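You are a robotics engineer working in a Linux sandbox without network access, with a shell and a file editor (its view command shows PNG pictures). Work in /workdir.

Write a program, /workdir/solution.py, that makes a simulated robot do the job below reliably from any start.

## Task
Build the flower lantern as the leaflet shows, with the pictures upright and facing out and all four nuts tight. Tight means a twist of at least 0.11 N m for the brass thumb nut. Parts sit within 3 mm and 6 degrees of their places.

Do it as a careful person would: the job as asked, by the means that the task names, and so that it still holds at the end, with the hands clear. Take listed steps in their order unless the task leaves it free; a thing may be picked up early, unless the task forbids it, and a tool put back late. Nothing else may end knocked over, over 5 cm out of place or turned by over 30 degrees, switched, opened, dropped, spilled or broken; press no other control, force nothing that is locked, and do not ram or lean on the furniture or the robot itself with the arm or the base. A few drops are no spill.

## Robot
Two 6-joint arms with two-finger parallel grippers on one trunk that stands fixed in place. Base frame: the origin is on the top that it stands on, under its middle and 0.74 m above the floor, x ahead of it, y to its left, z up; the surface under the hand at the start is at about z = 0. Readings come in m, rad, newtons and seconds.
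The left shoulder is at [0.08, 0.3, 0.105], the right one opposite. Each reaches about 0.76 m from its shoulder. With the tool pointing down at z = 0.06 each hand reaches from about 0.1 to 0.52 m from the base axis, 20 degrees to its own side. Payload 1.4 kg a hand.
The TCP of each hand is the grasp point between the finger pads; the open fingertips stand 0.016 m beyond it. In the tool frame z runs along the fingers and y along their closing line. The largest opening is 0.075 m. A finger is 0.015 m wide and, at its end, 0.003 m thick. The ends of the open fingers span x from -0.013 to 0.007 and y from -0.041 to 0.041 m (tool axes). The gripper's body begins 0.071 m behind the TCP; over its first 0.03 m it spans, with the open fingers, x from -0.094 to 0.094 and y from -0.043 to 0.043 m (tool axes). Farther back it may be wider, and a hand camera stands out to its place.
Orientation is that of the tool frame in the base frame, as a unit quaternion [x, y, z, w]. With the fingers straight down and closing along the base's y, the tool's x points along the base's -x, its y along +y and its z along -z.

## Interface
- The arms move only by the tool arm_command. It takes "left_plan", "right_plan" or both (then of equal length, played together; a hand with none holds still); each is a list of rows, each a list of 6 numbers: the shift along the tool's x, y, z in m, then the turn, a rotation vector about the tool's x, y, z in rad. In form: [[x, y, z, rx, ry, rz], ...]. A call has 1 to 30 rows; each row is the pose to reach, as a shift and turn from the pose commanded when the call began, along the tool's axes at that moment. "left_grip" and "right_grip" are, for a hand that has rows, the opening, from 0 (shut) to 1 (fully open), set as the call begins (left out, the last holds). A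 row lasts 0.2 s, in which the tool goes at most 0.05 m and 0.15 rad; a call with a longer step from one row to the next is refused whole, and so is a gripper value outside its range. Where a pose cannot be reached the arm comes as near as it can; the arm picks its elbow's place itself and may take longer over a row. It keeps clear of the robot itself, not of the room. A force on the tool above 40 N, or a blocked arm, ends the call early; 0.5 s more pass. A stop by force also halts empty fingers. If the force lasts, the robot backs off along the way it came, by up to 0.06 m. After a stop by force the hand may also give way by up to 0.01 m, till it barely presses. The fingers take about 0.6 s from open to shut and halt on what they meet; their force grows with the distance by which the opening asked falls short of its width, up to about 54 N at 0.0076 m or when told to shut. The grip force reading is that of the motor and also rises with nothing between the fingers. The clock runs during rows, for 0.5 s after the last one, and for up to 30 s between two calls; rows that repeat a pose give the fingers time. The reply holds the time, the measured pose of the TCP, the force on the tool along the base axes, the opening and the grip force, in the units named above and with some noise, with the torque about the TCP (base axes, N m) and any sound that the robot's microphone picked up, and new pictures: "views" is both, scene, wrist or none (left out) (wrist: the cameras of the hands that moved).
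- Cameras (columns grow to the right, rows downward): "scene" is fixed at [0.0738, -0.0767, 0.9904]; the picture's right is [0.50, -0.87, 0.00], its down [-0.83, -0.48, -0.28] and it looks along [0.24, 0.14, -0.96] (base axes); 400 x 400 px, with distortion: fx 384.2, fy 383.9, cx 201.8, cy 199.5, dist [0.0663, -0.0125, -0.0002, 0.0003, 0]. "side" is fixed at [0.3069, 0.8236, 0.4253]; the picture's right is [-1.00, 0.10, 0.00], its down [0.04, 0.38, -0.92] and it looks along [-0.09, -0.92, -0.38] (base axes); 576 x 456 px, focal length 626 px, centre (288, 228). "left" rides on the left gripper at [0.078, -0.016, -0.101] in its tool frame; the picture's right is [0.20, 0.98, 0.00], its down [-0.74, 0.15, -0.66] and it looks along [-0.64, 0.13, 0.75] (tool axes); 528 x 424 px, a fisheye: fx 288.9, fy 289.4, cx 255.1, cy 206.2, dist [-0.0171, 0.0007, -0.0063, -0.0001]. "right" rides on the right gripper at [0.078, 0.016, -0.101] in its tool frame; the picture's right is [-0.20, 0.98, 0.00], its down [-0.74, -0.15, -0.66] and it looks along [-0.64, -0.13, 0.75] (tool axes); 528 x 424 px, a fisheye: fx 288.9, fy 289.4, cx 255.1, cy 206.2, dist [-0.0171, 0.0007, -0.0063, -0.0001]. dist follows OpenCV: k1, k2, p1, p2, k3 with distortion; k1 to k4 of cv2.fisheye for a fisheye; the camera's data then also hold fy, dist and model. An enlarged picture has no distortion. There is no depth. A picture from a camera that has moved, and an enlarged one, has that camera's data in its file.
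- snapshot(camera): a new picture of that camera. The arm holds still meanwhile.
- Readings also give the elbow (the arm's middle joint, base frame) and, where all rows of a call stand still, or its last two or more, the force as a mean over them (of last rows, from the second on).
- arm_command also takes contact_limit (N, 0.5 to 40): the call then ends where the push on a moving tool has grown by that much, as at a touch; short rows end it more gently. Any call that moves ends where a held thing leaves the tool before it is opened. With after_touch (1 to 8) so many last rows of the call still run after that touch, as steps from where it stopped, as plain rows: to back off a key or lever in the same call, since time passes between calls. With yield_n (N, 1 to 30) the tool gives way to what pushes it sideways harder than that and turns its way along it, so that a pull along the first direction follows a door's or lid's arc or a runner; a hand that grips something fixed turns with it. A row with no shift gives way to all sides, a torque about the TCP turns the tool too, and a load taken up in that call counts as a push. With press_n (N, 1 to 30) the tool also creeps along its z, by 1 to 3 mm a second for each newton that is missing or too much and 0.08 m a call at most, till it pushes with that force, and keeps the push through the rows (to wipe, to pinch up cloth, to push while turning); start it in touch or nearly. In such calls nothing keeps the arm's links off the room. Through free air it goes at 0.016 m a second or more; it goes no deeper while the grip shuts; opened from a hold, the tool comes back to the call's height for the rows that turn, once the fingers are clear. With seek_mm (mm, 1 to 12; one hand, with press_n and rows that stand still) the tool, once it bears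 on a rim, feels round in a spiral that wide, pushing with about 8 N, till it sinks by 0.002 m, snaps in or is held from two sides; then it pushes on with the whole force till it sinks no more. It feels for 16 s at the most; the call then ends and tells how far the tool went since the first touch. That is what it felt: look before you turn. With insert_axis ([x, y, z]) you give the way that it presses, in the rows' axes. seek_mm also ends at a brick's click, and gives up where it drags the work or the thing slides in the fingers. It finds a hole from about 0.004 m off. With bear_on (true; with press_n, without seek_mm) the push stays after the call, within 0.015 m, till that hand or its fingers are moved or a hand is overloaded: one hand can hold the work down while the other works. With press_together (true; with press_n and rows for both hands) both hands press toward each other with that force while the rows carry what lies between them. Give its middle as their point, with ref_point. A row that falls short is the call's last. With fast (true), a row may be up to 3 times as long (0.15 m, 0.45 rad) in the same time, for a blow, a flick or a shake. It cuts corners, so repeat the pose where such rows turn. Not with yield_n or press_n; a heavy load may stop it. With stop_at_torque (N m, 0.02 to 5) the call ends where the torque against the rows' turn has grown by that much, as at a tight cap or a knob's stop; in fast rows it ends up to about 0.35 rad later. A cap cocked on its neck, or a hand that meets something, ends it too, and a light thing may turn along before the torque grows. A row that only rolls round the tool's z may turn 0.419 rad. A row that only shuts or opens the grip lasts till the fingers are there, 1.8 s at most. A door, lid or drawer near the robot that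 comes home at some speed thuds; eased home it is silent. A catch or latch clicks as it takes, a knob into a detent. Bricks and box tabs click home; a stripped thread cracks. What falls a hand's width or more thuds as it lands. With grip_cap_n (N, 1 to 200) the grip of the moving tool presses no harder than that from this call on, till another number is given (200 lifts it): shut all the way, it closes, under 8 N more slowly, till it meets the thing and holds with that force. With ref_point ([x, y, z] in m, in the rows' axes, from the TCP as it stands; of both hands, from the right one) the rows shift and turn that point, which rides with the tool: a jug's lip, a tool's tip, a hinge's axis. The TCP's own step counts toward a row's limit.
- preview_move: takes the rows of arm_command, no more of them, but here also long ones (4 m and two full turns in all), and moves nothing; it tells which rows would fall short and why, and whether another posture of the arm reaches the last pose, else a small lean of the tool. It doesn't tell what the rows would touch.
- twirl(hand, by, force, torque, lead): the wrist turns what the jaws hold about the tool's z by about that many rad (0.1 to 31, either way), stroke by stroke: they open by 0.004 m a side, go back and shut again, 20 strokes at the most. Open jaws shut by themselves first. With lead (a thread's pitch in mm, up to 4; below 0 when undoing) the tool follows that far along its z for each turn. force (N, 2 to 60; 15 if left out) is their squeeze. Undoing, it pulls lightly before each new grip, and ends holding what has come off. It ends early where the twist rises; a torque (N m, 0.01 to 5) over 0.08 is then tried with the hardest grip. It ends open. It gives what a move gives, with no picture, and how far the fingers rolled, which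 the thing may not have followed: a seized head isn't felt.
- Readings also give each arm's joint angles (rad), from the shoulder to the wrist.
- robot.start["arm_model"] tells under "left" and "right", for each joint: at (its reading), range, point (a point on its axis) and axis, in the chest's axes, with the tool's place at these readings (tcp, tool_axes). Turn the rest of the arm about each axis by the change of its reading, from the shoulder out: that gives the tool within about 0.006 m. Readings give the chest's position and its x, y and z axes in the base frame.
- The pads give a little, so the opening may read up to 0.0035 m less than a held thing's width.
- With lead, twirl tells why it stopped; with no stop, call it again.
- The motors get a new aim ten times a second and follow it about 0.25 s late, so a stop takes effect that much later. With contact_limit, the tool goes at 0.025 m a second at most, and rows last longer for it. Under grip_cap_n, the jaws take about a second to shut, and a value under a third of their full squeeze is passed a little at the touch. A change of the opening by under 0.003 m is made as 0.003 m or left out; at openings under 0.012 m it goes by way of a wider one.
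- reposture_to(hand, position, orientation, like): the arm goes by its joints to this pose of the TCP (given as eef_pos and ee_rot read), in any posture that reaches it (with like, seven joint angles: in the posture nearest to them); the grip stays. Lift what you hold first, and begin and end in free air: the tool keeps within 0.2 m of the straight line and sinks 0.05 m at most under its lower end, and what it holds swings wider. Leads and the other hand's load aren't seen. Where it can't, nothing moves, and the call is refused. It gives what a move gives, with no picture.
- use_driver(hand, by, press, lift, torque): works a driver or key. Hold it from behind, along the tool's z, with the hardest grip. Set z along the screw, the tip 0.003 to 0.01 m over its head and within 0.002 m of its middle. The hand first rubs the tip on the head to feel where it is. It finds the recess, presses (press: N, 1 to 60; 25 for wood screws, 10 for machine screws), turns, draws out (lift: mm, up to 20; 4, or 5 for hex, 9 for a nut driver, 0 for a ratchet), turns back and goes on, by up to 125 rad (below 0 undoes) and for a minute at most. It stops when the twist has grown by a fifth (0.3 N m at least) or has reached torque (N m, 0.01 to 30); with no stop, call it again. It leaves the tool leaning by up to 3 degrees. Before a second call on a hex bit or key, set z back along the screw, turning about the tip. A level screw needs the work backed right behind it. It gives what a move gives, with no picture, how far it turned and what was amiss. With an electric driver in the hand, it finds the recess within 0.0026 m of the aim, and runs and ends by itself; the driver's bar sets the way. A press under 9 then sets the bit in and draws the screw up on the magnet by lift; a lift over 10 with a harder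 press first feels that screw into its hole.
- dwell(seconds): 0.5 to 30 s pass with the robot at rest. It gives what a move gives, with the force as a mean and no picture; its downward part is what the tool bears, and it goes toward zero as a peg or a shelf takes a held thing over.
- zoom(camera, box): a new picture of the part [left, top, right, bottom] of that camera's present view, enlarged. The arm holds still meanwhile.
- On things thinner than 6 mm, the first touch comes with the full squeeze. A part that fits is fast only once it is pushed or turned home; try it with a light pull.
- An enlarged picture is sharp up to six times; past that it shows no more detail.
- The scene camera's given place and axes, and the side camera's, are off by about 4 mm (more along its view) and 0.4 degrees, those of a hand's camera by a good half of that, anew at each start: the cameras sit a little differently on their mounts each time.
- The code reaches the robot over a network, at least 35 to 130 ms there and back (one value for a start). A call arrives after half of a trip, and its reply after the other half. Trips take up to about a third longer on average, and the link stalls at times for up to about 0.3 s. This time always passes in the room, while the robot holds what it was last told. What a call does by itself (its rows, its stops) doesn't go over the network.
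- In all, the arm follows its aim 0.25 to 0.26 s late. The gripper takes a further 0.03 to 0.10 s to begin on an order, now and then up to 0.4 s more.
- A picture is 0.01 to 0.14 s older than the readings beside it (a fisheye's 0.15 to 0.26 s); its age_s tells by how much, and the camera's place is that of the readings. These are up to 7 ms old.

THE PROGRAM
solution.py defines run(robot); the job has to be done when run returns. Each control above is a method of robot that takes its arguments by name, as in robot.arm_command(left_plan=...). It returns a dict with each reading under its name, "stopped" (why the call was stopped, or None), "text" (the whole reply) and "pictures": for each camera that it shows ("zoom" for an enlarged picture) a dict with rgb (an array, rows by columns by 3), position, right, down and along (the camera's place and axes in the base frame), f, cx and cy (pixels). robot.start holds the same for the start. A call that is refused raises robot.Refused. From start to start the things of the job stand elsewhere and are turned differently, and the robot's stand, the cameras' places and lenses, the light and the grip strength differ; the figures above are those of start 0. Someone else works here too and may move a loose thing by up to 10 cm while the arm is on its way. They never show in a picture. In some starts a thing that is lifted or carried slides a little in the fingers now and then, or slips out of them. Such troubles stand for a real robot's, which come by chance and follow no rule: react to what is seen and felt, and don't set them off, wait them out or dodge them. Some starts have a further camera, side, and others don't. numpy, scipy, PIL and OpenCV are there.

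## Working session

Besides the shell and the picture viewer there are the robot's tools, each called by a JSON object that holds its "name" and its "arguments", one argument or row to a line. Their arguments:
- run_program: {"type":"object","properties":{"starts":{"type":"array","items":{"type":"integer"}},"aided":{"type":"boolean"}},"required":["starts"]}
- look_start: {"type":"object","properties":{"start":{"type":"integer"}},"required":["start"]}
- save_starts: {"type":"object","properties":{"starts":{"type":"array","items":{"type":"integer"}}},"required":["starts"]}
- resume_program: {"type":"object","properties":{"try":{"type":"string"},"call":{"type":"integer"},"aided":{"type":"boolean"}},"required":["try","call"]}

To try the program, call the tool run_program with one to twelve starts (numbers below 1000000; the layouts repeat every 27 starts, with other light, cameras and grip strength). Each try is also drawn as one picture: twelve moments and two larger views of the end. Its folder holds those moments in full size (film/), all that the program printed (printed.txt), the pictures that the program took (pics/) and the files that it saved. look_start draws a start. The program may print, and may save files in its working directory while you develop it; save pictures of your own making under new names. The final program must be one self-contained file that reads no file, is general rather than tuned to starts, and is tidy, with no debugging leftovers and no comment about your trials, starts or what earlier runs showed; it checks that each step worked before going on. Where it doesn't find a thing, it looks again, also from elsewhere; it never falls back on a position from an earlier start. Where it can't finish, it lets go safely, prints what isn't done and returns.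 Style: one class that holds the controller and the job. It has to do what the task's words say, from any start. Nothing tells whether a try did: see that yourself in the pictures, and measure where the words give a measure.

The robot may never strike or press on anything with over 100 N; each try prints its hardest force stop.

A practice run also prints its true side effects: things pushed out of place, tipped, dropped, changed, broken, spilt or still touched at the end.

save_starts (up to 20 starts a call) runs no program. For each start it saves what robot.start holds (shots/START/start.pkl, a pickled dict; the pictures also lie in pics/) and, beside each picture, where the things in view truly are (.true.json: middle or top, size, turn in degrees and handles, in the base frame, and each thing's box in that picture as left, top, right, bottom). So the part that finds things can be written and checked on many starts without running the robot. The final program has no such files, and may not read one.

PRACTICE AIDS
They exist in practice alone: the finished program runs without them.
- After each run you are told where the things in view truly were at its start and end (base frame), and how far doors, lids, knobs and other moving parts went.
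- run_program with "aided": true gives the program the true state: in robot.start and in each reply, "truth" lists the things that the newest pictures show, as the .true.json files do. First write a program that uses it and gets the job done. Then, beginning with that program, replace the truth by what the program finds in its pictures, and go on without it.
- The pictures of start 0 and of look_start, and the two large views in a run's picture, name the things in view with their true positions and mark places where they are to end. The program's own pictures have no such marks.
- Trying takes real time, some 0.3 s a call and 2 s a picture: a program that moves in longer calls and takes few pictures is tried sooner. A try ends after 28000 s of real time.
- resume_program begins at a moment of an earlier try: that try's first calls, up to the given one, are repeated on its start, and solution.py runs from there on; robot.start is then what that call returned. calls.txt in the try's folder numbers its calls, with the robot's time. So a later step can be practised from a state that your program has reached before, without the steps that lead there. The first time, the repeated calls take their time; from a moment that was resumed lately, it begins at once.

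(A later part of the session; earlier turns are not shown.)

```bash
cd /workdir/dev; ls -la; wc -l p*.py; cat p0_head.py
```

```text
total 1008
drwxr-xr-x 2 agent agent   4096 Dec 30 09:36 .
drwxr-xr-x 9 agent agent   4096 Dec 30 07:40 ..
-rw-r--r-- 1 agent agent   2933 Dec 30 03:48 basic.py
-rw-r--r-- 1 agent agent 774528 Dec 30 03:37 cal.pkl
-rw-r--r-- 1 agent agent   2293 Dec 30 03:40 cal.py
-rw-r--r-- 1 agent agent   2283 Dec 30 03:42 cal2.py
-rw-r--r-- 1 agent agent   4686 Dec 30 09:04 dbg.py
-rw-r--r-- 1 agent agent    436 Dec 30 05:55 dm.py
-rw-r--r-- 1 agent agent   1218 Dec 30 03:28 e1.py
-rw-r--r-- 1 agent agent    943 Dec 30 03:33 e2.py
-rw-r--r-- 1 agent agent   2393 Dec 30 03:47 e3.py
-rw-r--r-- 1 agent agent   2446 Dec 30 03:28 kin.py
-rwxr-xr-x 1 agent agent    118 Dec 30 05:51 mk.sh
-rw-r--r-- 1 agent agent    853 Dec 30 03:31 mont.py
-rw-r--r-- 1 agent agent   1981 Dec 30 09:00 off.py
-rw-r--r-- 1 agent agent  18569 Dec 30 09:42 p0_head.py
-rw-r--r-- 1 agent agent  12996 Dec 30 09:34 p1_arm.py
-rw-r--r-- 1 agent agent  15917 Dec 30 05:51 p2_see.py
-rw-r--r-- 1 agent agent   6749 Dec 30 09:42 p3_look.py
-rw-r--r-- 1 agent agent  11018 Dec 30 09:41 p4_plan.py
-rw-r--r-- 1 agent agent  16071 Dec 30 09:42 p5_job.py
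-rw-r--r-- 1 agent agent   1615 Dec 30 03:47 pic.py
-rw-r--r-- 1 agent agent    358 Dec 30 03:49 show.py
-rw-r--r-- 1 agent agent    809 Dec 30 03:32 t1.py
-rw-r--r-- 1 agent agent    922 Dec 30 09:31 t10.py
-rw-r--r-- 1 agent agent    575 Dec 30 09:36 t11.py
-rw-r--r-- 1 agent agent   2142 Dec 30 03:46 t2.py
-rw-r--r-- 1 agent agent   2355 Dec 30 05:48 t3.py
-rw-r--r-- 1 agent agent   2789 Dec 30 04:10 t4.py
-rw-r--r-- 1 agent agent    741 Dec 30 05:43 t5.py
-rw-r--r-- 1 agent agent   1198 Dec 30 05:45 t6.py
-rw-r--r-- 1 agent agent    587 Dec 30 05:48 t7.py
-rw-r--r-- 1 agent agent   1873 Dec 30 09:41 t8.py
-rw-r--r-- 1 agent agent   1064 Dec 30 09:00 t9.py
-rw-r--r-- 1 agent agent   1398 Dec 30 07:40 truth.py
-rw-r--r-- 1 agent agent   4676 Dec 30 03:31 vis0.py
-rw-r--r-- 1 agent agent   3876 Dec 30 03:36 vis1.py
-rw-r--r-- 1 agent agent   2647 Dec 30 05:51 x1.py
-rw-r--r-- 1 agent agent   1250 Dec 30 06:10 x2.py
-rw-r--r-- 1 agent agent   2095 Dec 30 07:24 x3.py
-rw-r--r-- 1 agent agent   2013 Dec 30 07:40 x4.py
-rw-r--r-- 1 agent agent    927 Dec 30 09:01 x5.py
-rw-r--r-- 1 agent agent   1073 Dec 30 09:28 x6.py
-rw-r--r-- 1 agent agent   1364 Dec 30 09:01 xh.py
  371 p0_head.py
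  229 p1_arm.py
  245 p2_see.py
  114 p3_look.py
  166 p4_plan.py
  292 p5_job.py
   29 pic.py
 1446 total
"""Builds the flower lantern: candle, posts, panels, top frame, nuts, roof.

The arms' readings are degrees off, so each hand camera is located on the grid of the cutting mat, and an
error model of each arm is learnt from that as the job goes on. Parts are located by fitting their edges in
enlarged pictures. All poses are 4 x 4 matrices in the base frame; a part's origin is the middle of its foot.
"""
import functools
import itertools
import time
from types import SimpleNamespace as Record

import cv2
import numpy as np
from scipy import ndimage
from scipy.sparse.csgraph import dijkstra
from scipy.spatial import ConvexHull, KDTree
from scipy.spatial.transform import Rotation

MM, DEG = 1e-3, np.pi / 180
X, Y, Z = np.eye(3)
HANDS = {"left": 1.0, "right": -1.0}

# The arm: shoulder, link lengths, joint ranges, and the gripper's offset from its roll axis.
FOOT, SHOULDER = np.array([0.06, 0.3, 0.105]), 0.02
UPPER, FORE, BEND = 0.264, np.hypot(0.245, 0.06), np.arctan2(0.06, 0.245)
WRIST, TOOL = 0.074, np.array([0.044, 0.0, 0.1662])
Q_MIN = np.array([-2.583, -1.5359, 0.0349, -1.5359, 0.0349, -2.0595])
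Q_MAX = np.array([3.019, 2.0595, 3.0543, 1.5359, 3.1067, 2.0595])
LEVERS = np.array([0.45, 0.45, 0.35, 0.25, 0.2, 0.13])
FULL_OPENING, FINGER_END, ROOM = 0.075, 0.016, 0.012
STICTION, BACKLASH = np.array([4.0, 3.5, 4.0, 5.0, 4.0, 4.0]) * 1e-3, 0.05 * DEG
STIFFNESS = np.array([80.0, 80.0, 75.0, 12.0, 7.0, 5.0])

# An arm's error model, with the expected size of each term: the pose of its foot, each joint's offset, gain,
# backlash and passing play, the sag of the three pitch joints, and the pose of its camera on the mount.
FOOT_ERROR, OFFSET, GAIN, LASH, PLAY, SAG, MOUNT = [slice(a, b) for a, b in itertools.pairwise((0, 6, 12, 18, 24, 30, 33, 39))]
ERROR_SIZES = np.repeat([7 * MM, 0.7 * DEG, 1.8 * DEG, 0.007, 0.08 * DEG, 0.06 * DEG, 0.02, 2.5 * MM, 0.3 * DEG],
                        [3, 3, 6, 6, 6, 6, 3, 3, 3])
PARKED = np.array([-1.2, -0.5, 1.6, 1.4, np.pi / 2, 0.0])
Q_USUAL = np.array([0.0, 0.1, 1.5, 1.2, 1.57, 0.0])

# The mat, and the lines of its grid that are printed half a millimetre off the pitch.
MAT_HALF, MAT_TOP, PITCH = np.array([0.14, 0.30]), 0.009, 0.02
LEAFLET_GAP, LEAFLET_LEAN = 0.015, 30 * DEG
ODD_LINES = ([-1, 6], [-14, -13, -1, 1, 3, 8, 13, 14])

# The kit.
BASE, PLATE, POCKET, POCKET_FLOOR, RECESS, RECESS_FLOOR = 0.13, 0.0219, 0.0192, 0.016, 0.0201, 0.0165
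SPAN, ROD, THREAD, ROD_TOP = 0.09, 0.00235, 0.118, 0.135
POST, POST_H, GROOVE, CORE, BORE = 0.018, 0.102, 0.0044, 0.01, 0.003
PANEL, PANEL_T, PANEL_H = 0.079, 0.0031, 0.095
FRAME, FRAME_T, WINDOW, HOLE = 0.1201, 0.0079, 0.056, 0.00315
NUT, NUT_H, NUT_FLAT, NUT_CH, NUT_BORE, COLLAR, COLLAR_H = 0.0091, 0.014, 0.008, 0.0127, 0.0025, 0.005, 0.004
NUT_MIDDLE, NUT_START, THREAD_PITCH = 0.0084, 0.005, 0.0008
CANDLE, CANDLE_H = 0.0191, 0.0412
ROOF, LIP, LIP_H, EAVES, KNOB, KNOB_FOOT, ROOF_H = 0.0657, 0.054, 0.006, 0.0096, 0.008, 0.029, 0.041


def turn(vector):
    return cv2.Rodrigues(np.array(vector, float))[0]


def pose(position=(0, 0, 0), rotation=None):
    matrix = np.eye(4)
    matrix[:3, 3] = position
    if rotation is not None:
        matrix[:3, :3] = turn(rotation) if np.ndim(rotation) == 1 else rotation
    return matrix


def spin(axis, angles):
    """Turns about the x, y or z axis (0, 1, 2), one for each angle."""
    i, j = (axis + 1) % 3, (axis + 2) % 3
    matrix = np.tile(np.eye(4), (*np.shape(angles), 1, 1))
    matrix[..., i, i] = matrix[..., j, j] = np.cos(angles)
    matrix[..., j, i], matrix[..., i, j] = np.sin(angles), -np.sin(angles)
    return matrix


def leaning(position, heading, lean):
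    """The tool with its fingers down, leaning toward a heading; its camera is then behind it."""
    return pose(position) @ spin(2, heading) @ spin(1, np.pi - lean)


def inverse(a):
    return np.linalg.inv(a)


def place(a, points):
    return np.asarray(points, float) @ a[:3, :3].T + a[:3, 3]


def nudge(a, step):
    """Shifts a pose and turns it about its own origin, both along the base axes."""
    return pose(a[:3, 3] + step[:3], turn(step[3:]) @ a[:3, :3])


def gap(a, b):
    """The step that nudges pose a onto pose b."""
    return np.r_[b[:3, 3] - a[:3, 3], Rotation.from_matrix(b[:3, :3] @ a[:3, :3].T).as_rotvec()]


def line(a, b, shift=0.01, angle=0.1):
    """The poses on the straight way from a to b, a left out, at most a shift and an angle apart."""
    step = gap(a, b)
    count = int(max(np.linalg.norm(step[:3]) / shift, np.linalg.norm(step[3:]) / angle)) + 1
    return np.array([nudge(a, step * (i + 1) / count) for i in range(count)])


def unit(v):
    return v / (np.linalg.norm(v, axis=-1, keepdims=True) + 1e-12)


def wrap(angle, period=2 * np.pi):
    return (angle + period / 2) % period - period / 2


def yaw_of(a):
    return np.arctan2(a[1, 0] - a[0, 1], a[0, 0] + a[1, 1])


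def tilt_of(a):
    return np.arccos(np.clip(a[2, 2], -1, 1))


def level(a):
    return pose(a[:3, 3], Z * yaw_of(a))


def spread(shift, angle, axes=None):
    """The covariance of a pose from standard deviations along and about the given axes."""
    axes = np.kron(np.eye(2), np.eye(3) if axes is None else axes[:3, :3])
    return axes @ np.diag(np.r_[np.ones(3) * shift, np.ones(3) * angle] ** 2) @ axes.T


def flat(shift, angle):
    """The covariance of the pose of something that stands level at a known height."""
    return spread([shift, shift, 0.15 * MM], [0.06 * DEG, 0.06 * DEG, angle])


def carried(cov, arm):
    """The covariance of a pose that rides, at the end of a lever arm, on a pose with the given covariance."""
    lever = np.eye(6)
    lever[:3, 3:] = np.cross(arm, np.eye(3))
    return lever @ cov @ lever.T


def square(side, at=(0, 0), other=None):
    return np.array([[1, 1], [-1, 1], [-1, -1], [1, -1]]) * [side / 2, (other or side) / 2] + at


def circle(radius, at=(0, 0), count=24):
    angles = np.arange(count) * 2 * np.pi / count
    return np.c_[np.cos(angles), np.sin(angles)] * radius + at


def prism(polygon, z0, z1):
    return np.array([[*corner, z] for corner in polygon for z in (z0, z1)])


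def solid(corners):
    """The planes of the convex hull of some corners."""
    return np.unique(ConvexHull(corners).equations.round(6), axis=0)


def dots(corners, spacing=0.005):
    """Points all over the convex hull of some corners."""
    points = []
    for a, b, c in corners[ConvexHull(corners).simplices]:
        a, b, c = min((a, b, c), (b, c, a), (c, a, b), key=lambda t: np.linalg.norm(t[1] - t[2]))
        u, v = [np.linspace(0, 1, int(np.linalg.norm(d) / spacing * 2) + 2) for d in (b - a, c - b)]
        points.append((a + u[:, None, None] * (b - a + v[:, None] * (c - b))).reshape(-1, 3))
    points = np.concatenate(points)
    points = points[np.argsort(-np.linalg.norm(points - corners.mean(0), axis=1))]
    return points[np.unique(np.round(points / spacing), axis=0, return_index=True)[1]]


def body(bodies, **more):
    """A rigid body made of convex solids, each given by its corners."""
    return Record(corners=np.concatenate(bodies), solids=[solid(corners) for corners in bodies],
                  dots=np.concatenate([dots(corners) for corners in bodies]), **more)


def edge(a, b, face_a, face_b, rounding=0.0, spacing=0.004):
    """Samples of an edge between two faces: point, tangent, both normals and the rounding radius."""
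    a, b = np.array(a, float), np.array(b, float)
    count = int(np.linalg.norm(b - a) / spacing + 0.37) + 1
    return [np.r_[a + (b - a) * (i + 0.5) / count, unit(b - a), face_a, face_b, rounding] for i in range(count)]


def rim(polygon, z, face=Z, wall=True, rounding=0.0, spacing=0.004):
    """The edges round a level face; without a wall, they show only where the face does."""
    rows = []
    for a, b in zip(polygon, np.roll(polygon, -1, axis=0)):
        side = unit(np.cross([*(b - a), 0], Z))
        rows += edge([*a, z], [*b, z], face, side if wall else face, rounding, spacing)
    return rows


def block(polygon, z0, z1, rounding=0.0, spacing=0.004):
    """All edges of an upright prism."""
    rows = rim(polygon, z1, Z, True, rounding, spacing) + rim(polygon, z0, -Z, True, rounding, spacing)
    for a, b, c in zip(np.roll(polygon, 1, axis=0), polygon, np.roll(polygon, -1, axis=0)):
        sides = unit(np.cross([[*(b - a), 0], [*(c - b), 0]], Z))
        rows += edge([*b, z0], [*b, z1], *sides, rounding, spacing)
    return rows


def barrel(radius, z0, z1, at=(0, 0), spacing=0.004):
    """The two outlines of an upright cylinder: its axis, rounded by its radius."""
    return [row for side in (1, -1) for row in edge([*at, z0], [*at, z1], 0 * Z, side * Z, radius, spacing)]


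def kit_shapes():
    """For each kind of part: its edge samples and the convex solids that it fills."""
    rods = square(SPAN)
    base = block(square(BASE), 0, PLATE, 0.4 * MM, 0.008) + rim(circle(RECESS), PLATE, wall=False, spacing=1)
    for at in rods:
        base += rim(square(POCKET, at), PLATE, wall=False, spacing=0.006)
        base += barrel(ROD, THREAD + MM, ROD_TOP - 2 * MM, at, 0.002) + barrel(ROD, PLATE + 0.01, THREAD, at, 0.012)
        base += rim(circle(ROD - MM, at, 8), ROD_TOP, wall=False)

    post = rim(circle(BORE, count=12), POST_H, wall=False)
    far, near, core = POST / 2, GROOVE / 2, CORE / 2
    for quarter in range(4):
        r = turn(Z * quarter * np.pi / 2)
        u, v = r[:, 0], r[:, 1]
        post += edge(far * (u + v), far * (u + v) + POST_H * Z, u, v, 0.5 * MM, 0.006)
        for side in (v, -v):
            lip, corner = far * u + near * side, far * (u + side)
            post += edge(lip, lip + POST_H * Z, u, u, 0.0, 0.01)
            post += edge(lip, corner, u, -Z, 0.5 * MM, 0.002)
            post += edge(lip + POST_H * Z, corner + POST_H * Z, u, Z, 0.5 * MM, 0.002)
            post += edge(lip + POST_H * Z, core * u + near * side + POST_H * Z, Z, Z, 0.0, 0.003)
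        post += edge(core * u - near * v + POST_H * Z, core * u + near * v + POST_H * Z, Z, Z, 0.0, 0.003)

    frame = block(square(FRAME), 0, FRAME_T, 0.4 * MM, 0.006) + rim(square(WINDOW), FRAME_T, wall=False, spacing=0.006)
    for at in rods:
        frame += rim(circle(HOLE, at, 12), FRAME_T, wall=False)
    arm, width = (FRAME + WINDOW) / 4, (FRAME - WINDOW) / 2
    bars = [square(width, (s * arm, 0), FRAME) for s in (1, -1)] + [square(FRAME, (0, s * arm), width) for s in (1, -1)]

    nut = rim(circle(NUT_FLAT), NUT_H, wall=False) + rim(circle(NUT_BORE, count=16), NUT_H, wall=False)
    nut += rim(circle(NUT), NUT_CH) + rim(circle(NUT), COLLAR_H, -Z) + barrel(NUT, COLLAR_H, NUT_CH, spacing=0.0015)
    nut += rim(circle(NUT_BORE, count=16), 0, -Z, wall=False) + rim(circle(COLLAR), 0, -Z) + barrel(COLLAR, 0, COLLAR_H, spacing=0.0015)

    candle = rim(circle(CANDLE, count=32), CANDLE_H, rounding=1.5 * MM) + rim(circle(CANDLE, count=32), 0, -Z, rounding=MM)
    candle += barrel(CANDLE, 0.003, CANDLE_H - 0.003, spacing=0.003)

    roof = rim(square(ROOF), EAVES, rounding=0.4 * MM) + rim(square(ROOF), LIP_H, -Z, rounding=0.4 * MM)
    roof += rim(circle(KNOB), ROOF_H, rounding=1.5 * MM) + barrel(KNOB, KNOB_FOOT + MM, ROOF_H - 2 * MM, spacing=0.0015)

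    sheet = square(PANEL, other=PANEL_T)
    panel = block(sheet, 0, PANEL_H, 0.2 * MM)
    for end, (z, face) in itertools.product((1, -1), ((0, -Z), (PANEL_H, Z))):
        panel += edge([end * PANEL / 2, -MM, z], [end * PANEL / 2, MM, z], end * X, face, 0.2 * MM, 0.4 * MM)
    parts = dict(
        base=(base, [prism(square(BASE), 0, PLATE)] + [prism(circle(ROD, at, 6), PLATE, ROD_TOP) for at in rods]),
        post=(post, [prism(square(POST), 0, POST_H)]),
        panel=(panel, [prism(sheet, 0, PANEL_H)]),
        frame=(frame, [prism(bar, 0, FRAME_T) for bar in bars]),
        nut=(nut, [prism(circle(NUT, count=12), COLLAR_H, NUT_H), prism(circle(COLLAR, count=8), 0, COLLAR_H)]),
        candle=(candle, [prism(circle(CANDLE, count=10), 0, CANDLE_H), prism(square(0.008), CANDLE_H, 0.061)]),
        roof=(roof, [np.r_[prism(square(ROOF), LIP_H, EAVES), prism(square(LIP), 0, MM), prism(square(0.02), 0.02, 0.023)],
                     prism(circle(KNOB, count=8), 0.023, ROOF_H)]))
    parts["stand"] = (block(square(0.1, other=0.02), 0, 0.012), [prism(square(0.1, other=0.02), 0, 0.012)])
    parts["peg"] = (barrel(0.002, 0, 0.01), [prism(circle(0.003, count=4), 0, 0.012)])
    rails = [square(0.008, (s * SPAN / 2, 0), 0.14) for s in (1, -1)]
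    parts["rails"] = (rim(rails[0], 0.009) + rim(rails[1], 0.009), [prism(rail, 0, 0.0085) for rail in rails])
    return {kind: body(bodies, edges=np.array(rows)) for kind, (rows, bodies) in parts.items()}


@functools.lru_cache(maxsize=None)
def gripper_shape(side, opening_mm):
    """The hand in its tool frame: the fingers' ends, their roots, rail, motors, camera and strut."""
    def slab(x0, x1, y0, y1, z):
        return [[x, y, z] for x in (x0, x1) for y in (y0, y1)]

    half, eye = opening_mm / 2, -18 * side
    ends = [slab(-5.5, 7, s * half, s * (half + 2.5), 16) + slab(-33, 7, s * half, s * (half + 6.5), -12) for s in (1, -1)]
    roots = [end[4:] + slab(-96, 8, s * (half + 1), s * (half + 24), -50) + slab(-96, 8, s * half, s * (half + 25), -69)
             for s, end in zip((1, -1), ends)]
    rest = [slab(-97, 8, -38, 38, -58) + slab(-97, 8, -43, 43, -72) + slab(-97, 8, -43, 43, -86),
            np.r_[prism(circle(31, (-44, 0), 8), -140, -86), slab(-93, -70, -25, 25, -108)],
            prism(circle(88, (-44, 0), 8), -230, -136),
            slab(70, 104, eye - 15, eye + 15, -112) + slab(86, 90, eye - 15, eye + 15, -129) + slab(84, 94, eye - 15, eye + 15, -95),
            slab(-14, -13, -6, 6, -117) + slab(-14, -13, -6, 6, -127) + slab(75, 76, eye - 5, eye + 5, -108) + slab(75, 76, eye - 5, eye + 5, -118)]
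    bodies = [np.array(corners) * MM for corners in ends + roots + rest]
    return Record(corners=np.concatenate(bodies), solids=[solid(corners) for corners in bodies])


SHAPES = kit_shapes()
MAT_SPOTS = np.array([[x, y, 0] for x in np.arange(-0.13, 0.135, 0.02) for y in np.arange(-0.29, 0.295, 0.02)])
MAT_EDGES = np.array(rim(square(2 * MAT_HALF[0], other=2 * MAT_HALF[1]), 0, spacing=0.008))
POLE = dots(np.r_[prism(circle(0.05, (-0.005, 0), 8), 0, 0.05), prism(circle(0.03, (-0.08, 0), 8), 0.35, 0.4)], 0.015)


def resting(kind, tilt):
    """A part's pose when it is tilted about its y axis and rests on the level z = 0, its bulk over the origin."""
    corners = SHAPES[kind].corners
    at = spin(1, tilt) @ pose(-Z * (NUT_MIDDLE if kind == "nut" else corners[:, 2].mean()))
    return pose(-Z * place(at, corners)[:, 2].min()) @ at


def grasp(spot, heading, lean, lowest):
    """The tool's pose that pinches over a spot, with the lowest corner of its fingertips at a given height."""
    tool = leaning([*spot, 0], heading, lean) @ pose([0.001, 0, -0.011])
    return pose(Z * (lowest - place(tool, [[0.007, 0, FINGER_END], [-0.0055, 0, FINGER_END]])[:, 2].min())) @ tool


def centred(in_hand, planned):
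    """A thing's pose in the tool frame once the fingers have centred it and squared it up."""
    pivot = pose(Z * 0.005)
    return pivot @ nudge(np.eye(4), gap(np.eye(4), inverse(pivot) @ in_hand @ planned @ pivot) * [1, 0, 1, 0, 1, 0]) @ inverse(planned @ pivot)


def handling(width, force, symmetry, rise, gates, play, spots, headings, leans, best_lean, tips, rest=0.0, room=ROOM):
    """How a kind of part is held and put in place.

    symmetry: how many turns leave it looking the same; rise: how far the fingers must rise to be clear of it;
    gates: the heights over its seat at which it enters something; play: how far off it may be there;
    rest: how high over its seat it comes to rest by itself; room: how much wider the fingers open to take it.
    """
    options = list(itertools.product(spots, headings, leans, tips))
    return Record(width=width, force=force, turns=spin(2, np.arange(symmetry) * 2 * np.pi / symmetry),
                  rise=rise, gates=gates, play=play, drop=gates[0] + 0.009, rest=rest, gape=width + room,
                  grasps=np.array([grasp(spot, heading * DEG, lean * DEG, tip) for spot, heading, lean, tip in options]),
                  costs=np.array([abs(lean - best_lean) / 20 + 0.3 * (spots.index(spot) > 0) + 0.3 * tips.index(tip)
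                                  for spot, _, lean, tip in options]))


COUNTS = dict(base=1, candle=1, post=4, panel=4, frame=1, nut=4, roof=1)
MIDDLE, BAR = [(0, 0)], (FRAME + WINDOW) / 4
HANDLING = dict(
    candle=handling(2 * CANDLE, 20, 24, 0.05, [PLATE - RECESS_FLOOR], MM, MIDDLE, [0], range(0, 50, 5), 15, [0.022, 0.03]),
    post=handling(POST, 30, 4, 0.052, [ROD_TOP - POCKET_FLOOR, PLATE - POCKET_FLOOR], MM, MIDDLE, [0], range(5, 60, 5), 15, [0.06, 0.072]),
    panel=handling(PANEL_T, 40, 1, 0.04, [POCKET_FLOOR + POST_H - PLATE], 0.6 * MM,
                   MIDDLE + [(0.012, 0), (-0.012, 0)], [0, 180], range(-45, 60, 5), 15, [0.072, 0.06], room=0.022),
    frame=handling((FRAME - WINDOW) / 2, 50, 4, 0.03, [ROD_TOP - POCKET_FLOOR - POST_H], MM,
                   [(0, BAR)], [0, 180], range(0, 45, 5), 5, [-0.004]),
    nut=handling(2 * NUT, 25, 24, 0.03, [ROD_TOP - POCKET_FLOOR - POST_H - FRAME_T], 0.6 * MM,
                  MIDDLE, [0], range(-20, 50, 5), 10, [0.003], NUT_START),
    roof=handling(2 * KNOB, 40, 4, 0.03, [LIP_H], MM, MIDDLE, range(0, 90, 15), range(0, 45, 5), 10, [0.027]))

# A thing counts as seen where this share of its edges is met.
SEEN = 0.45

# A nut is tight from 0.11 N m. The twist felt at the wrist also holds the friction of wrist and thread.
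TWIST_AIM, TWIST_ENOUGH = 0.235, 0.185


class Trouble(Exception):
    """A step that did not work out."""


class LanternBuilder:
    """The controller of both arms, and the job."""

    def __init__(self, robot):
        self.robot, self.rng = robot, np.random.default_rng(0)
        self.mat, self.things, self.base, self.stopped = None, [], None, None
        self.arms = {}
        for name, side in HANDS.items():
            lens = self.make_view(name, robot.start["pictures"][name])
            self.arms[name] = Record(name=name, side=side, lens=lens, q=None, lash=np.zeros(6), bias=np.zeros(6),
                                     error=np.zeros(len(ERROR_SIZES)), cov=np.diag(ERROR_SIZES ** 2),
                                     anchored=False, looks=0, held=None, in_hand=None, width=FULL_OPENING)
        self.take_readings(robot.start)
        for arm in self.arms.values():
            arm.command, arm.mount = arm.read, inverse(arm.read) @ arm.lens.read
```

```bash
cd /workdir/dev; cat p1_arm.py
```

```text
    # ------------------------------------------------------------------ kinematics and the arms' errors

    @staticmethod
    def forward(arm, q):
        """The tool's poses for joint angles."""
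        q, s = np.moveaxis(q, -1, 0), arm.side
        return (pose(FOOT * [1, s, 1]) @ spin(2, -s * q[0]) @ pose(X * SHOULDER) @ spin(1, q[1]) @ pose(Z * UPPER)
                @ spin(1, q[2] - BEND) @ pose(Z * FORE) @ spin(1, q[3] + BEND) @ pose(Z * WRIST)
                @ spin(0, -s * (q[4] - np.pi / 2)) @ spin(2, -s * q[5]) @ pose(TOOL))

    @staticmethod
    def joints(arm, tools):
        """The joint angles for tool poses; beyond the arm's reach, the elbow's is out of range."""
        s = arm.side
        x, y, z = np.moveaxis(tools[..., :3, 3] - tools[..., :3, :3] @ TOOL - FOOT * [1, s, 1], -1, 0)
        swing = np.arctan2(y, x)
        rest = spin(2, -swing) @ tools
        pitch, sway = np.arctan2(rest[..., 0, 2], rest[..., 2, 2]) % (2 * np.pi), -np.arcsin(np.clip(rest[..., 1, 2], -1, 1))
        rest = spin(0, -sway) @ spin(1, -pitch) @ rest
        out, up = np.hypot(x, y) - SHOULDER - WRIST * np.sin(pitch), z - WRIST * np.cos(pitch)
        elbow = np.arccos(np.clip((out ** 2 + up ** 2 - UPPER ** 2 - FORE ** 2) / (2 * UPPER * FORE), -1, 1))
        shoulder = np.arctan2(out, up) - np.arctan2(FORE * np.sin(elbow), UPPER + FORE * np.cos(elbow))
        elbow = np.where(elbow < 0.3, -1.0, elbow + BEND)
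        return np.stack([-s * swing, shoulder, elbow, pitch - shoulder - elbow, np.pi / 2 - s * sway,
                         -s * np.arctan2(rest[..., 1, 0], rest[..., 0, 0])], -1)

    @staticmethod
    def slack(q):
        return np.minimum(q - Q_MIN, Q_MAX - q).min(-1)

    @staticmethod
    def joint_error(arm, q, error):
        pitches = np.cumsum(q[..., 1:4], -1) - [0, BEND, 0]
        levers = np.cumsum((np.sin(pitches) * [UPPER, FORE, 0.15])[..., ::-1], -1)[..., ::-1]
        total = error[OFFSET] + error[GAIN] * (q - Q_USUAL) + error[LASH] * arm.lash + error[PLAY]
        total[..., 1:4] += error[SAG] * (levers - [0.3, 0.27, 0.03])
        return total

    @staticmethod
    def foot_error(arm, error):
        foot = FOOT * [1, arm.side, 1]
        return pose(foot + error[FOOT_ERROR][:3], error[FOOT_ERROR][3:]) @ pose(-foot)

    def tool(self, arm, q=None, error=None):
        """Where the tool truly is, now or at other readings."""
        q, error = arm.q if q is None else q, arm.error if error is None else error
        return self.foot_error(arm, error) @ self.forward(arm, q + self.joint_error(arm, q, error))

    def eye(self, arm, error=None):
        """Where a hand's camera truly is."""
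        error = arm.error if error is None else error
        return self.tool(arm, error=error) @ arm.mount @ pose(error[MOUNT][:3], error[MOUNT][3:])

    def aim(self, arm, tools):
        """The readings at which the tool truly has these poses."""
        q = self.joints(arm, inverse(self.foot_error(arm, arm.error)) @ tools)
        return q - self.joint_error(arm, q - self.joint_error(arm, q, arm.error), arm.error)

    def eye_slope(self, arm):
        eye = self.eye(arm)
        return np.array([gap(eye, self.eye(arm, arm.error + step)) for step in 1e-5 * np.eye(len(arm.error))]).T / 1e-5

    def eye_cov(self, arm):
        slope = self.eye_slope(arm)
        return slope @ arm.cov @ slope.T

    def learn(self, arm, eye, information):
        """Updates an arm's error model with a measured pose of its camera (an iterated Kalman step)."""
        before, noise = arm.error, inverse(information + np.eye(6)) + spread(0.05 * MM, 0.02 * DEG)
        for _ in range(2):
            slope = self.eye_slope(arm)
            gain = arm.cov @ slope.T @ inverse(slope @ arm.cov @ slope.T + noise)
            arm.error = before + gain @ (gap(self.eye(arm), eye) + slope @ (arm.error - before))
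        cov = arm.cov - gain @ slope @ arm.cov
        arm.cov = (cov + cov.T) / 2

    def set_reading(self, arm, read):
        """Takes a new reading of the tool; the joints' play is forgotten as they move."""
        arm.read, q = read, self.joints(arm, read)
        if arm.q is not None:
            keep = np.ones(len(arm.error))
            keep[PLAY] = np.exp(-np.maximum(abs(q - arm.q) - 0.001, 0) / 0.15 - 0.002)
            arm.error = arm.error * keep
            arm.cov = arm.cov * np.outer(keep, keep) + np.diag((1 - keep ** 2) * ERROR_SIZES ** 2)
            arm.lash = np.clip(arm.lash + (q - arm.q) / np.maximum(-arm.error[LASH], BACKLASH), -1, 1)
        arm.q = q

    # ------------------------------------------------------------------ moving

    def take_readings(self, reply):
        self.stopped = reply.get("stopped")
        for name, arm in self.arms.items():
            self.set_reading(arm, pose(reply[name + "_eef_pos"], Rotation.from_quat(reply[name + "_ee_rot"]).as_matrix()))
            arm.opening, arm.force, arm.torque = (np.array(reply[f"{name}_{key}"]) for key in ("opening", "contact_force", "torque"))

    def send(self, arm, reads, width=None, **options):
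        """Commands a row of poses, given as readings. Returns whether the robot went through with them."""
        if width is not None:
            arm.width = min(width, FULL_OPENING)
            options[arm.name + "_grip"] = arm.width / FULL_OPENING
        for first in range(0, len(reads), 30):
            steps = inverse(arm.command) @ reads[first:first + 30]
            rows = np.c_[steps[:, :3, 3], Rotation.from_matrix(steps[:, :3, :3]).as_rotvec()]
            self.take_readings(self.robot.arm_command(**{arm.name + "_plan": rows.tolist()}, **options))
            if self.stopped:
                arm.command, arm.bias = arm.read, np.zeros(6)
                return False
            arm.command = reads[first:first + 30][-1]
        return True

    def follow(self, arm, corners, stride=0.045, hold=1, **options):
        """Moves along straight lines between joint angles, in rows no longer than a stride."""
        path, most = [self.joints(arm, arm.command)], 0.4 if options.get("fast") else 0.135
        for corner in corners:
            count = 1
            while True:
                leg = np.linspace(path[-1], corner, count + 1)
                reads = self.forward(arm, leg)
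                turns = Rotation.from_matrix(reads[:-1, :3, :3].transpose(0, 2, 1) @ reads[1:, :3, :3]).magnitude()
                longest = max(np.linalg.norm(np.diff(reads[:, :3, 3], axis=0), axis=1).max() / stride, turns.max() / most)
                if longest <= 1:
                    break
                count = max(count + 1, int(count * longest))
            path += list(leg[1:])
        return self.send(arm, self.forward(arm, np.array(path[1:] + path[-1:] * hold)), **options)

    def glide(self, arm, *targets, stride=0.015, lead=1.0, **options):
        """Moves the tool along straight lines, leading each joint by what its backlash and friction hold back."""
        stops = [self.tool(arm), *targets]
        path = self.aim(arm, np.concatenate([line(a, b, stride, 0.11) for a, b in itertools.pairwise(stops)]))
        if self.slack(path).min() < -0.004:
            raise Trouble("a pose is out of reach")
        way = np.tanh((np.diff(np.r_[[arm.q], path], axis=0) * (len(path) / 0.0015)) ** 3)
        arm.goal = path[-1] + (arm.lash - way[-1]) * arm.error[LASH]
        path += (arm.lash - way) * arm.error[LASH] + lead * STICTION * way + arm.bias
        return self.follow(arm, np.clip(path, Q_MIN, Q_MAX), **options)

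    def settle(self, arm, target, within, points=((0, 0, 0),), axes=np.eye(4), tries=10):
        """Repeats a move till some points of the tool frame are where they should be, within a length along each axis."""
        for attempt in range(tries):
            off = (place(self.tool(arm), points) - place(target, points)) @ axes[:3, :3]
            if np.linalg.norm(off / within, axis=1).max() < 1 + attempt / tries:
                return
            self.glide(arm, target, lead=0.6, hold=0)
            arm.bias = np.clip(arm.bias + 0.3 * np.clip(arm.goal - arm.q, -0.005, 0.005), -0.02, 0.02)

    def grip(self, arm, width, force=200, rows=2):
        """Opens or shuts the fingers where they are."""
        self.send(arm, np.array([arm.command] * rows), width, grip_cap_n=force)

    # ------------------------------------------------------------------ keeping clear

    def floor(self, points):
        """The height of the mat, or of the bare top, under some points."""
        return MAT_TOP * (abs(place(inverse(self.mat), points)[..., :2]) < MAT_HALF).all(-1)

    def obstacles(self, skip=()):
        """Points on everything that stands in the way."""
        clouds = [place(thing.pose, thing.shape.dots) for thing in self.things
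                  if thing.state != "held" and not any(thing is other for other in skip)]
        return np.concatenate(clouds + [POLE])

    def clearance(self, parts, cloud, floor=True):
        """The least distance of shapes, each at a row of poses, from a cloud of points, the floor and the leaflet."""
        least = 0.03
        for shape, poses in parts:
            corners = shape.corners @ poses[:, :3, :3].transpose(0, 2, 1) + poses[:, None, :3, 3]
            on_mat = place(inverse(self.mat), corners)
            over = (abs(on_mat[..., :2]) < MAT_HALF + 0.003).all(-1)
            leaflet = (MAT_HALF[0] + LEAFLET_GAP - on_mat[..., 0]) * np.cos(LEAFLET_LEAN) + corners[..., 2] * np.sin(LEAFLET_LEAN)
            least = min(least, leaflet.min(), (corners[..., 2] - over * MAT_TOP).min() + (0.002 if floor else 0.03))
            for at, low, high in zip(poses, corners.min(1) - least, corners.max(1) + least):
                near = cloud[((cloud > low) & (cloud < high)).all(1)]
                if len(near):
                    local = np.c_[(near - at[:3, 3]) @ at[:3, :3], np.ones(len(near))].T
                    least = min(least, *((planes @ local).max(0).min() for planes in shape.solids))
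                if least < 0:
                    return least
        return least

    def hand_clearance(self, arm, tools, cloud, width=None):
        """The clearance of a hand at a row of poses, with what it holds unless another opening is given."""
        parts = [(gripper_shape(arm.side, round((arm.opening if width is None else width) / MM)), tools)]
        if arm.held and width is None:
            parts.append((arm.held.shape, tools @ arm.in_hand))
        return self.clearance(parts, cloud)

    def route(self, arm, goal, width):
        """The corners of the shortest way to some joint angles through a roadmap, keeping clear of everything."""
        ends, cloud = np.array([arm.q, goal]), self.obstacles()
        heights = np.array([0.02, 0.04, 0.07, 0.1, 0.14, 0.2])
        raised = self.aim(arm, np.concatenate([pose(Z * height) @ self.tool(arm, ends) for height in heights]))
        swung = np.concatenate([ends - np.eye(6)[1] * height / 0.33 for height in heights])
        scattered = np.repeat(swung, 8, axis=0) + self.rng.normal(size=(8 * len(swung), 6)) * [0.12, 0.1, 0.15, 0.2, 0.15, 0.2]
        between = np.r_[raised, swung, scattered]
        between = np.r_[ends, between[self.slack(between) > 0.01]]
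        room = np.array([self.hand_clearance(arm, self.tool(arm, q)[None], cloud, width) for q in between])
        for margin in (0.014, 0.005):
            nodes = between[np.r_[True, True, room[2:] > margin]]
            enough = np.r_[np.minimum(room[:2] - 0.001, margin), np.full(len(nodes) - 2, margin)]
            lengths, free = np.linalg.norm((nodes[:, None] - nodes) * LEVERS, axis=2) + 0.02, set()

            def is_free(i, j):
                tools = self.tool(arm, np.linspace(nodes[i], nodes[j], int(lengths[i, j] / 0.008)))
                return all(self.hand_clearance(arm, tools[k::6], cloud, width) >= min(enough[i], enough[j])
                           for k in (3, 0, 5, 2, 4, 1) if k < len(tools))

            for _ in range(400):
                before, way = dijkstra(lengths, indices=1, return_predecessors=True)[1], [0]
                if before[0] < 0:
                    break
                while way[-1] != 1:
                    way.append(before[way[-1]])
                for i, j in itertools.pairwise(way):
                    if (i, j) not in free and not is_free(i, j):
                        lengths[i, j] = lengths[j, i] = 0
                        break
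                    free.add((i, j))
                else:
                    return nodes[way[1:]]
        raise Trouble(f"the {arm.name} hand finds no free way")

    def travel(self, arm, target, width=None):
        """Goes to a pose round everything that stands in the way."""
        goal = self.aim(arm, target)
        if self.slack(goal) < 0:
            raise Trouble("a pose is out of reach")
        if not self.follow(arm, self.route(arm, goal, width) + arm.bias, width=width):
            raise Trouble(f"the {arm.name} hand was stopped on its way")
```

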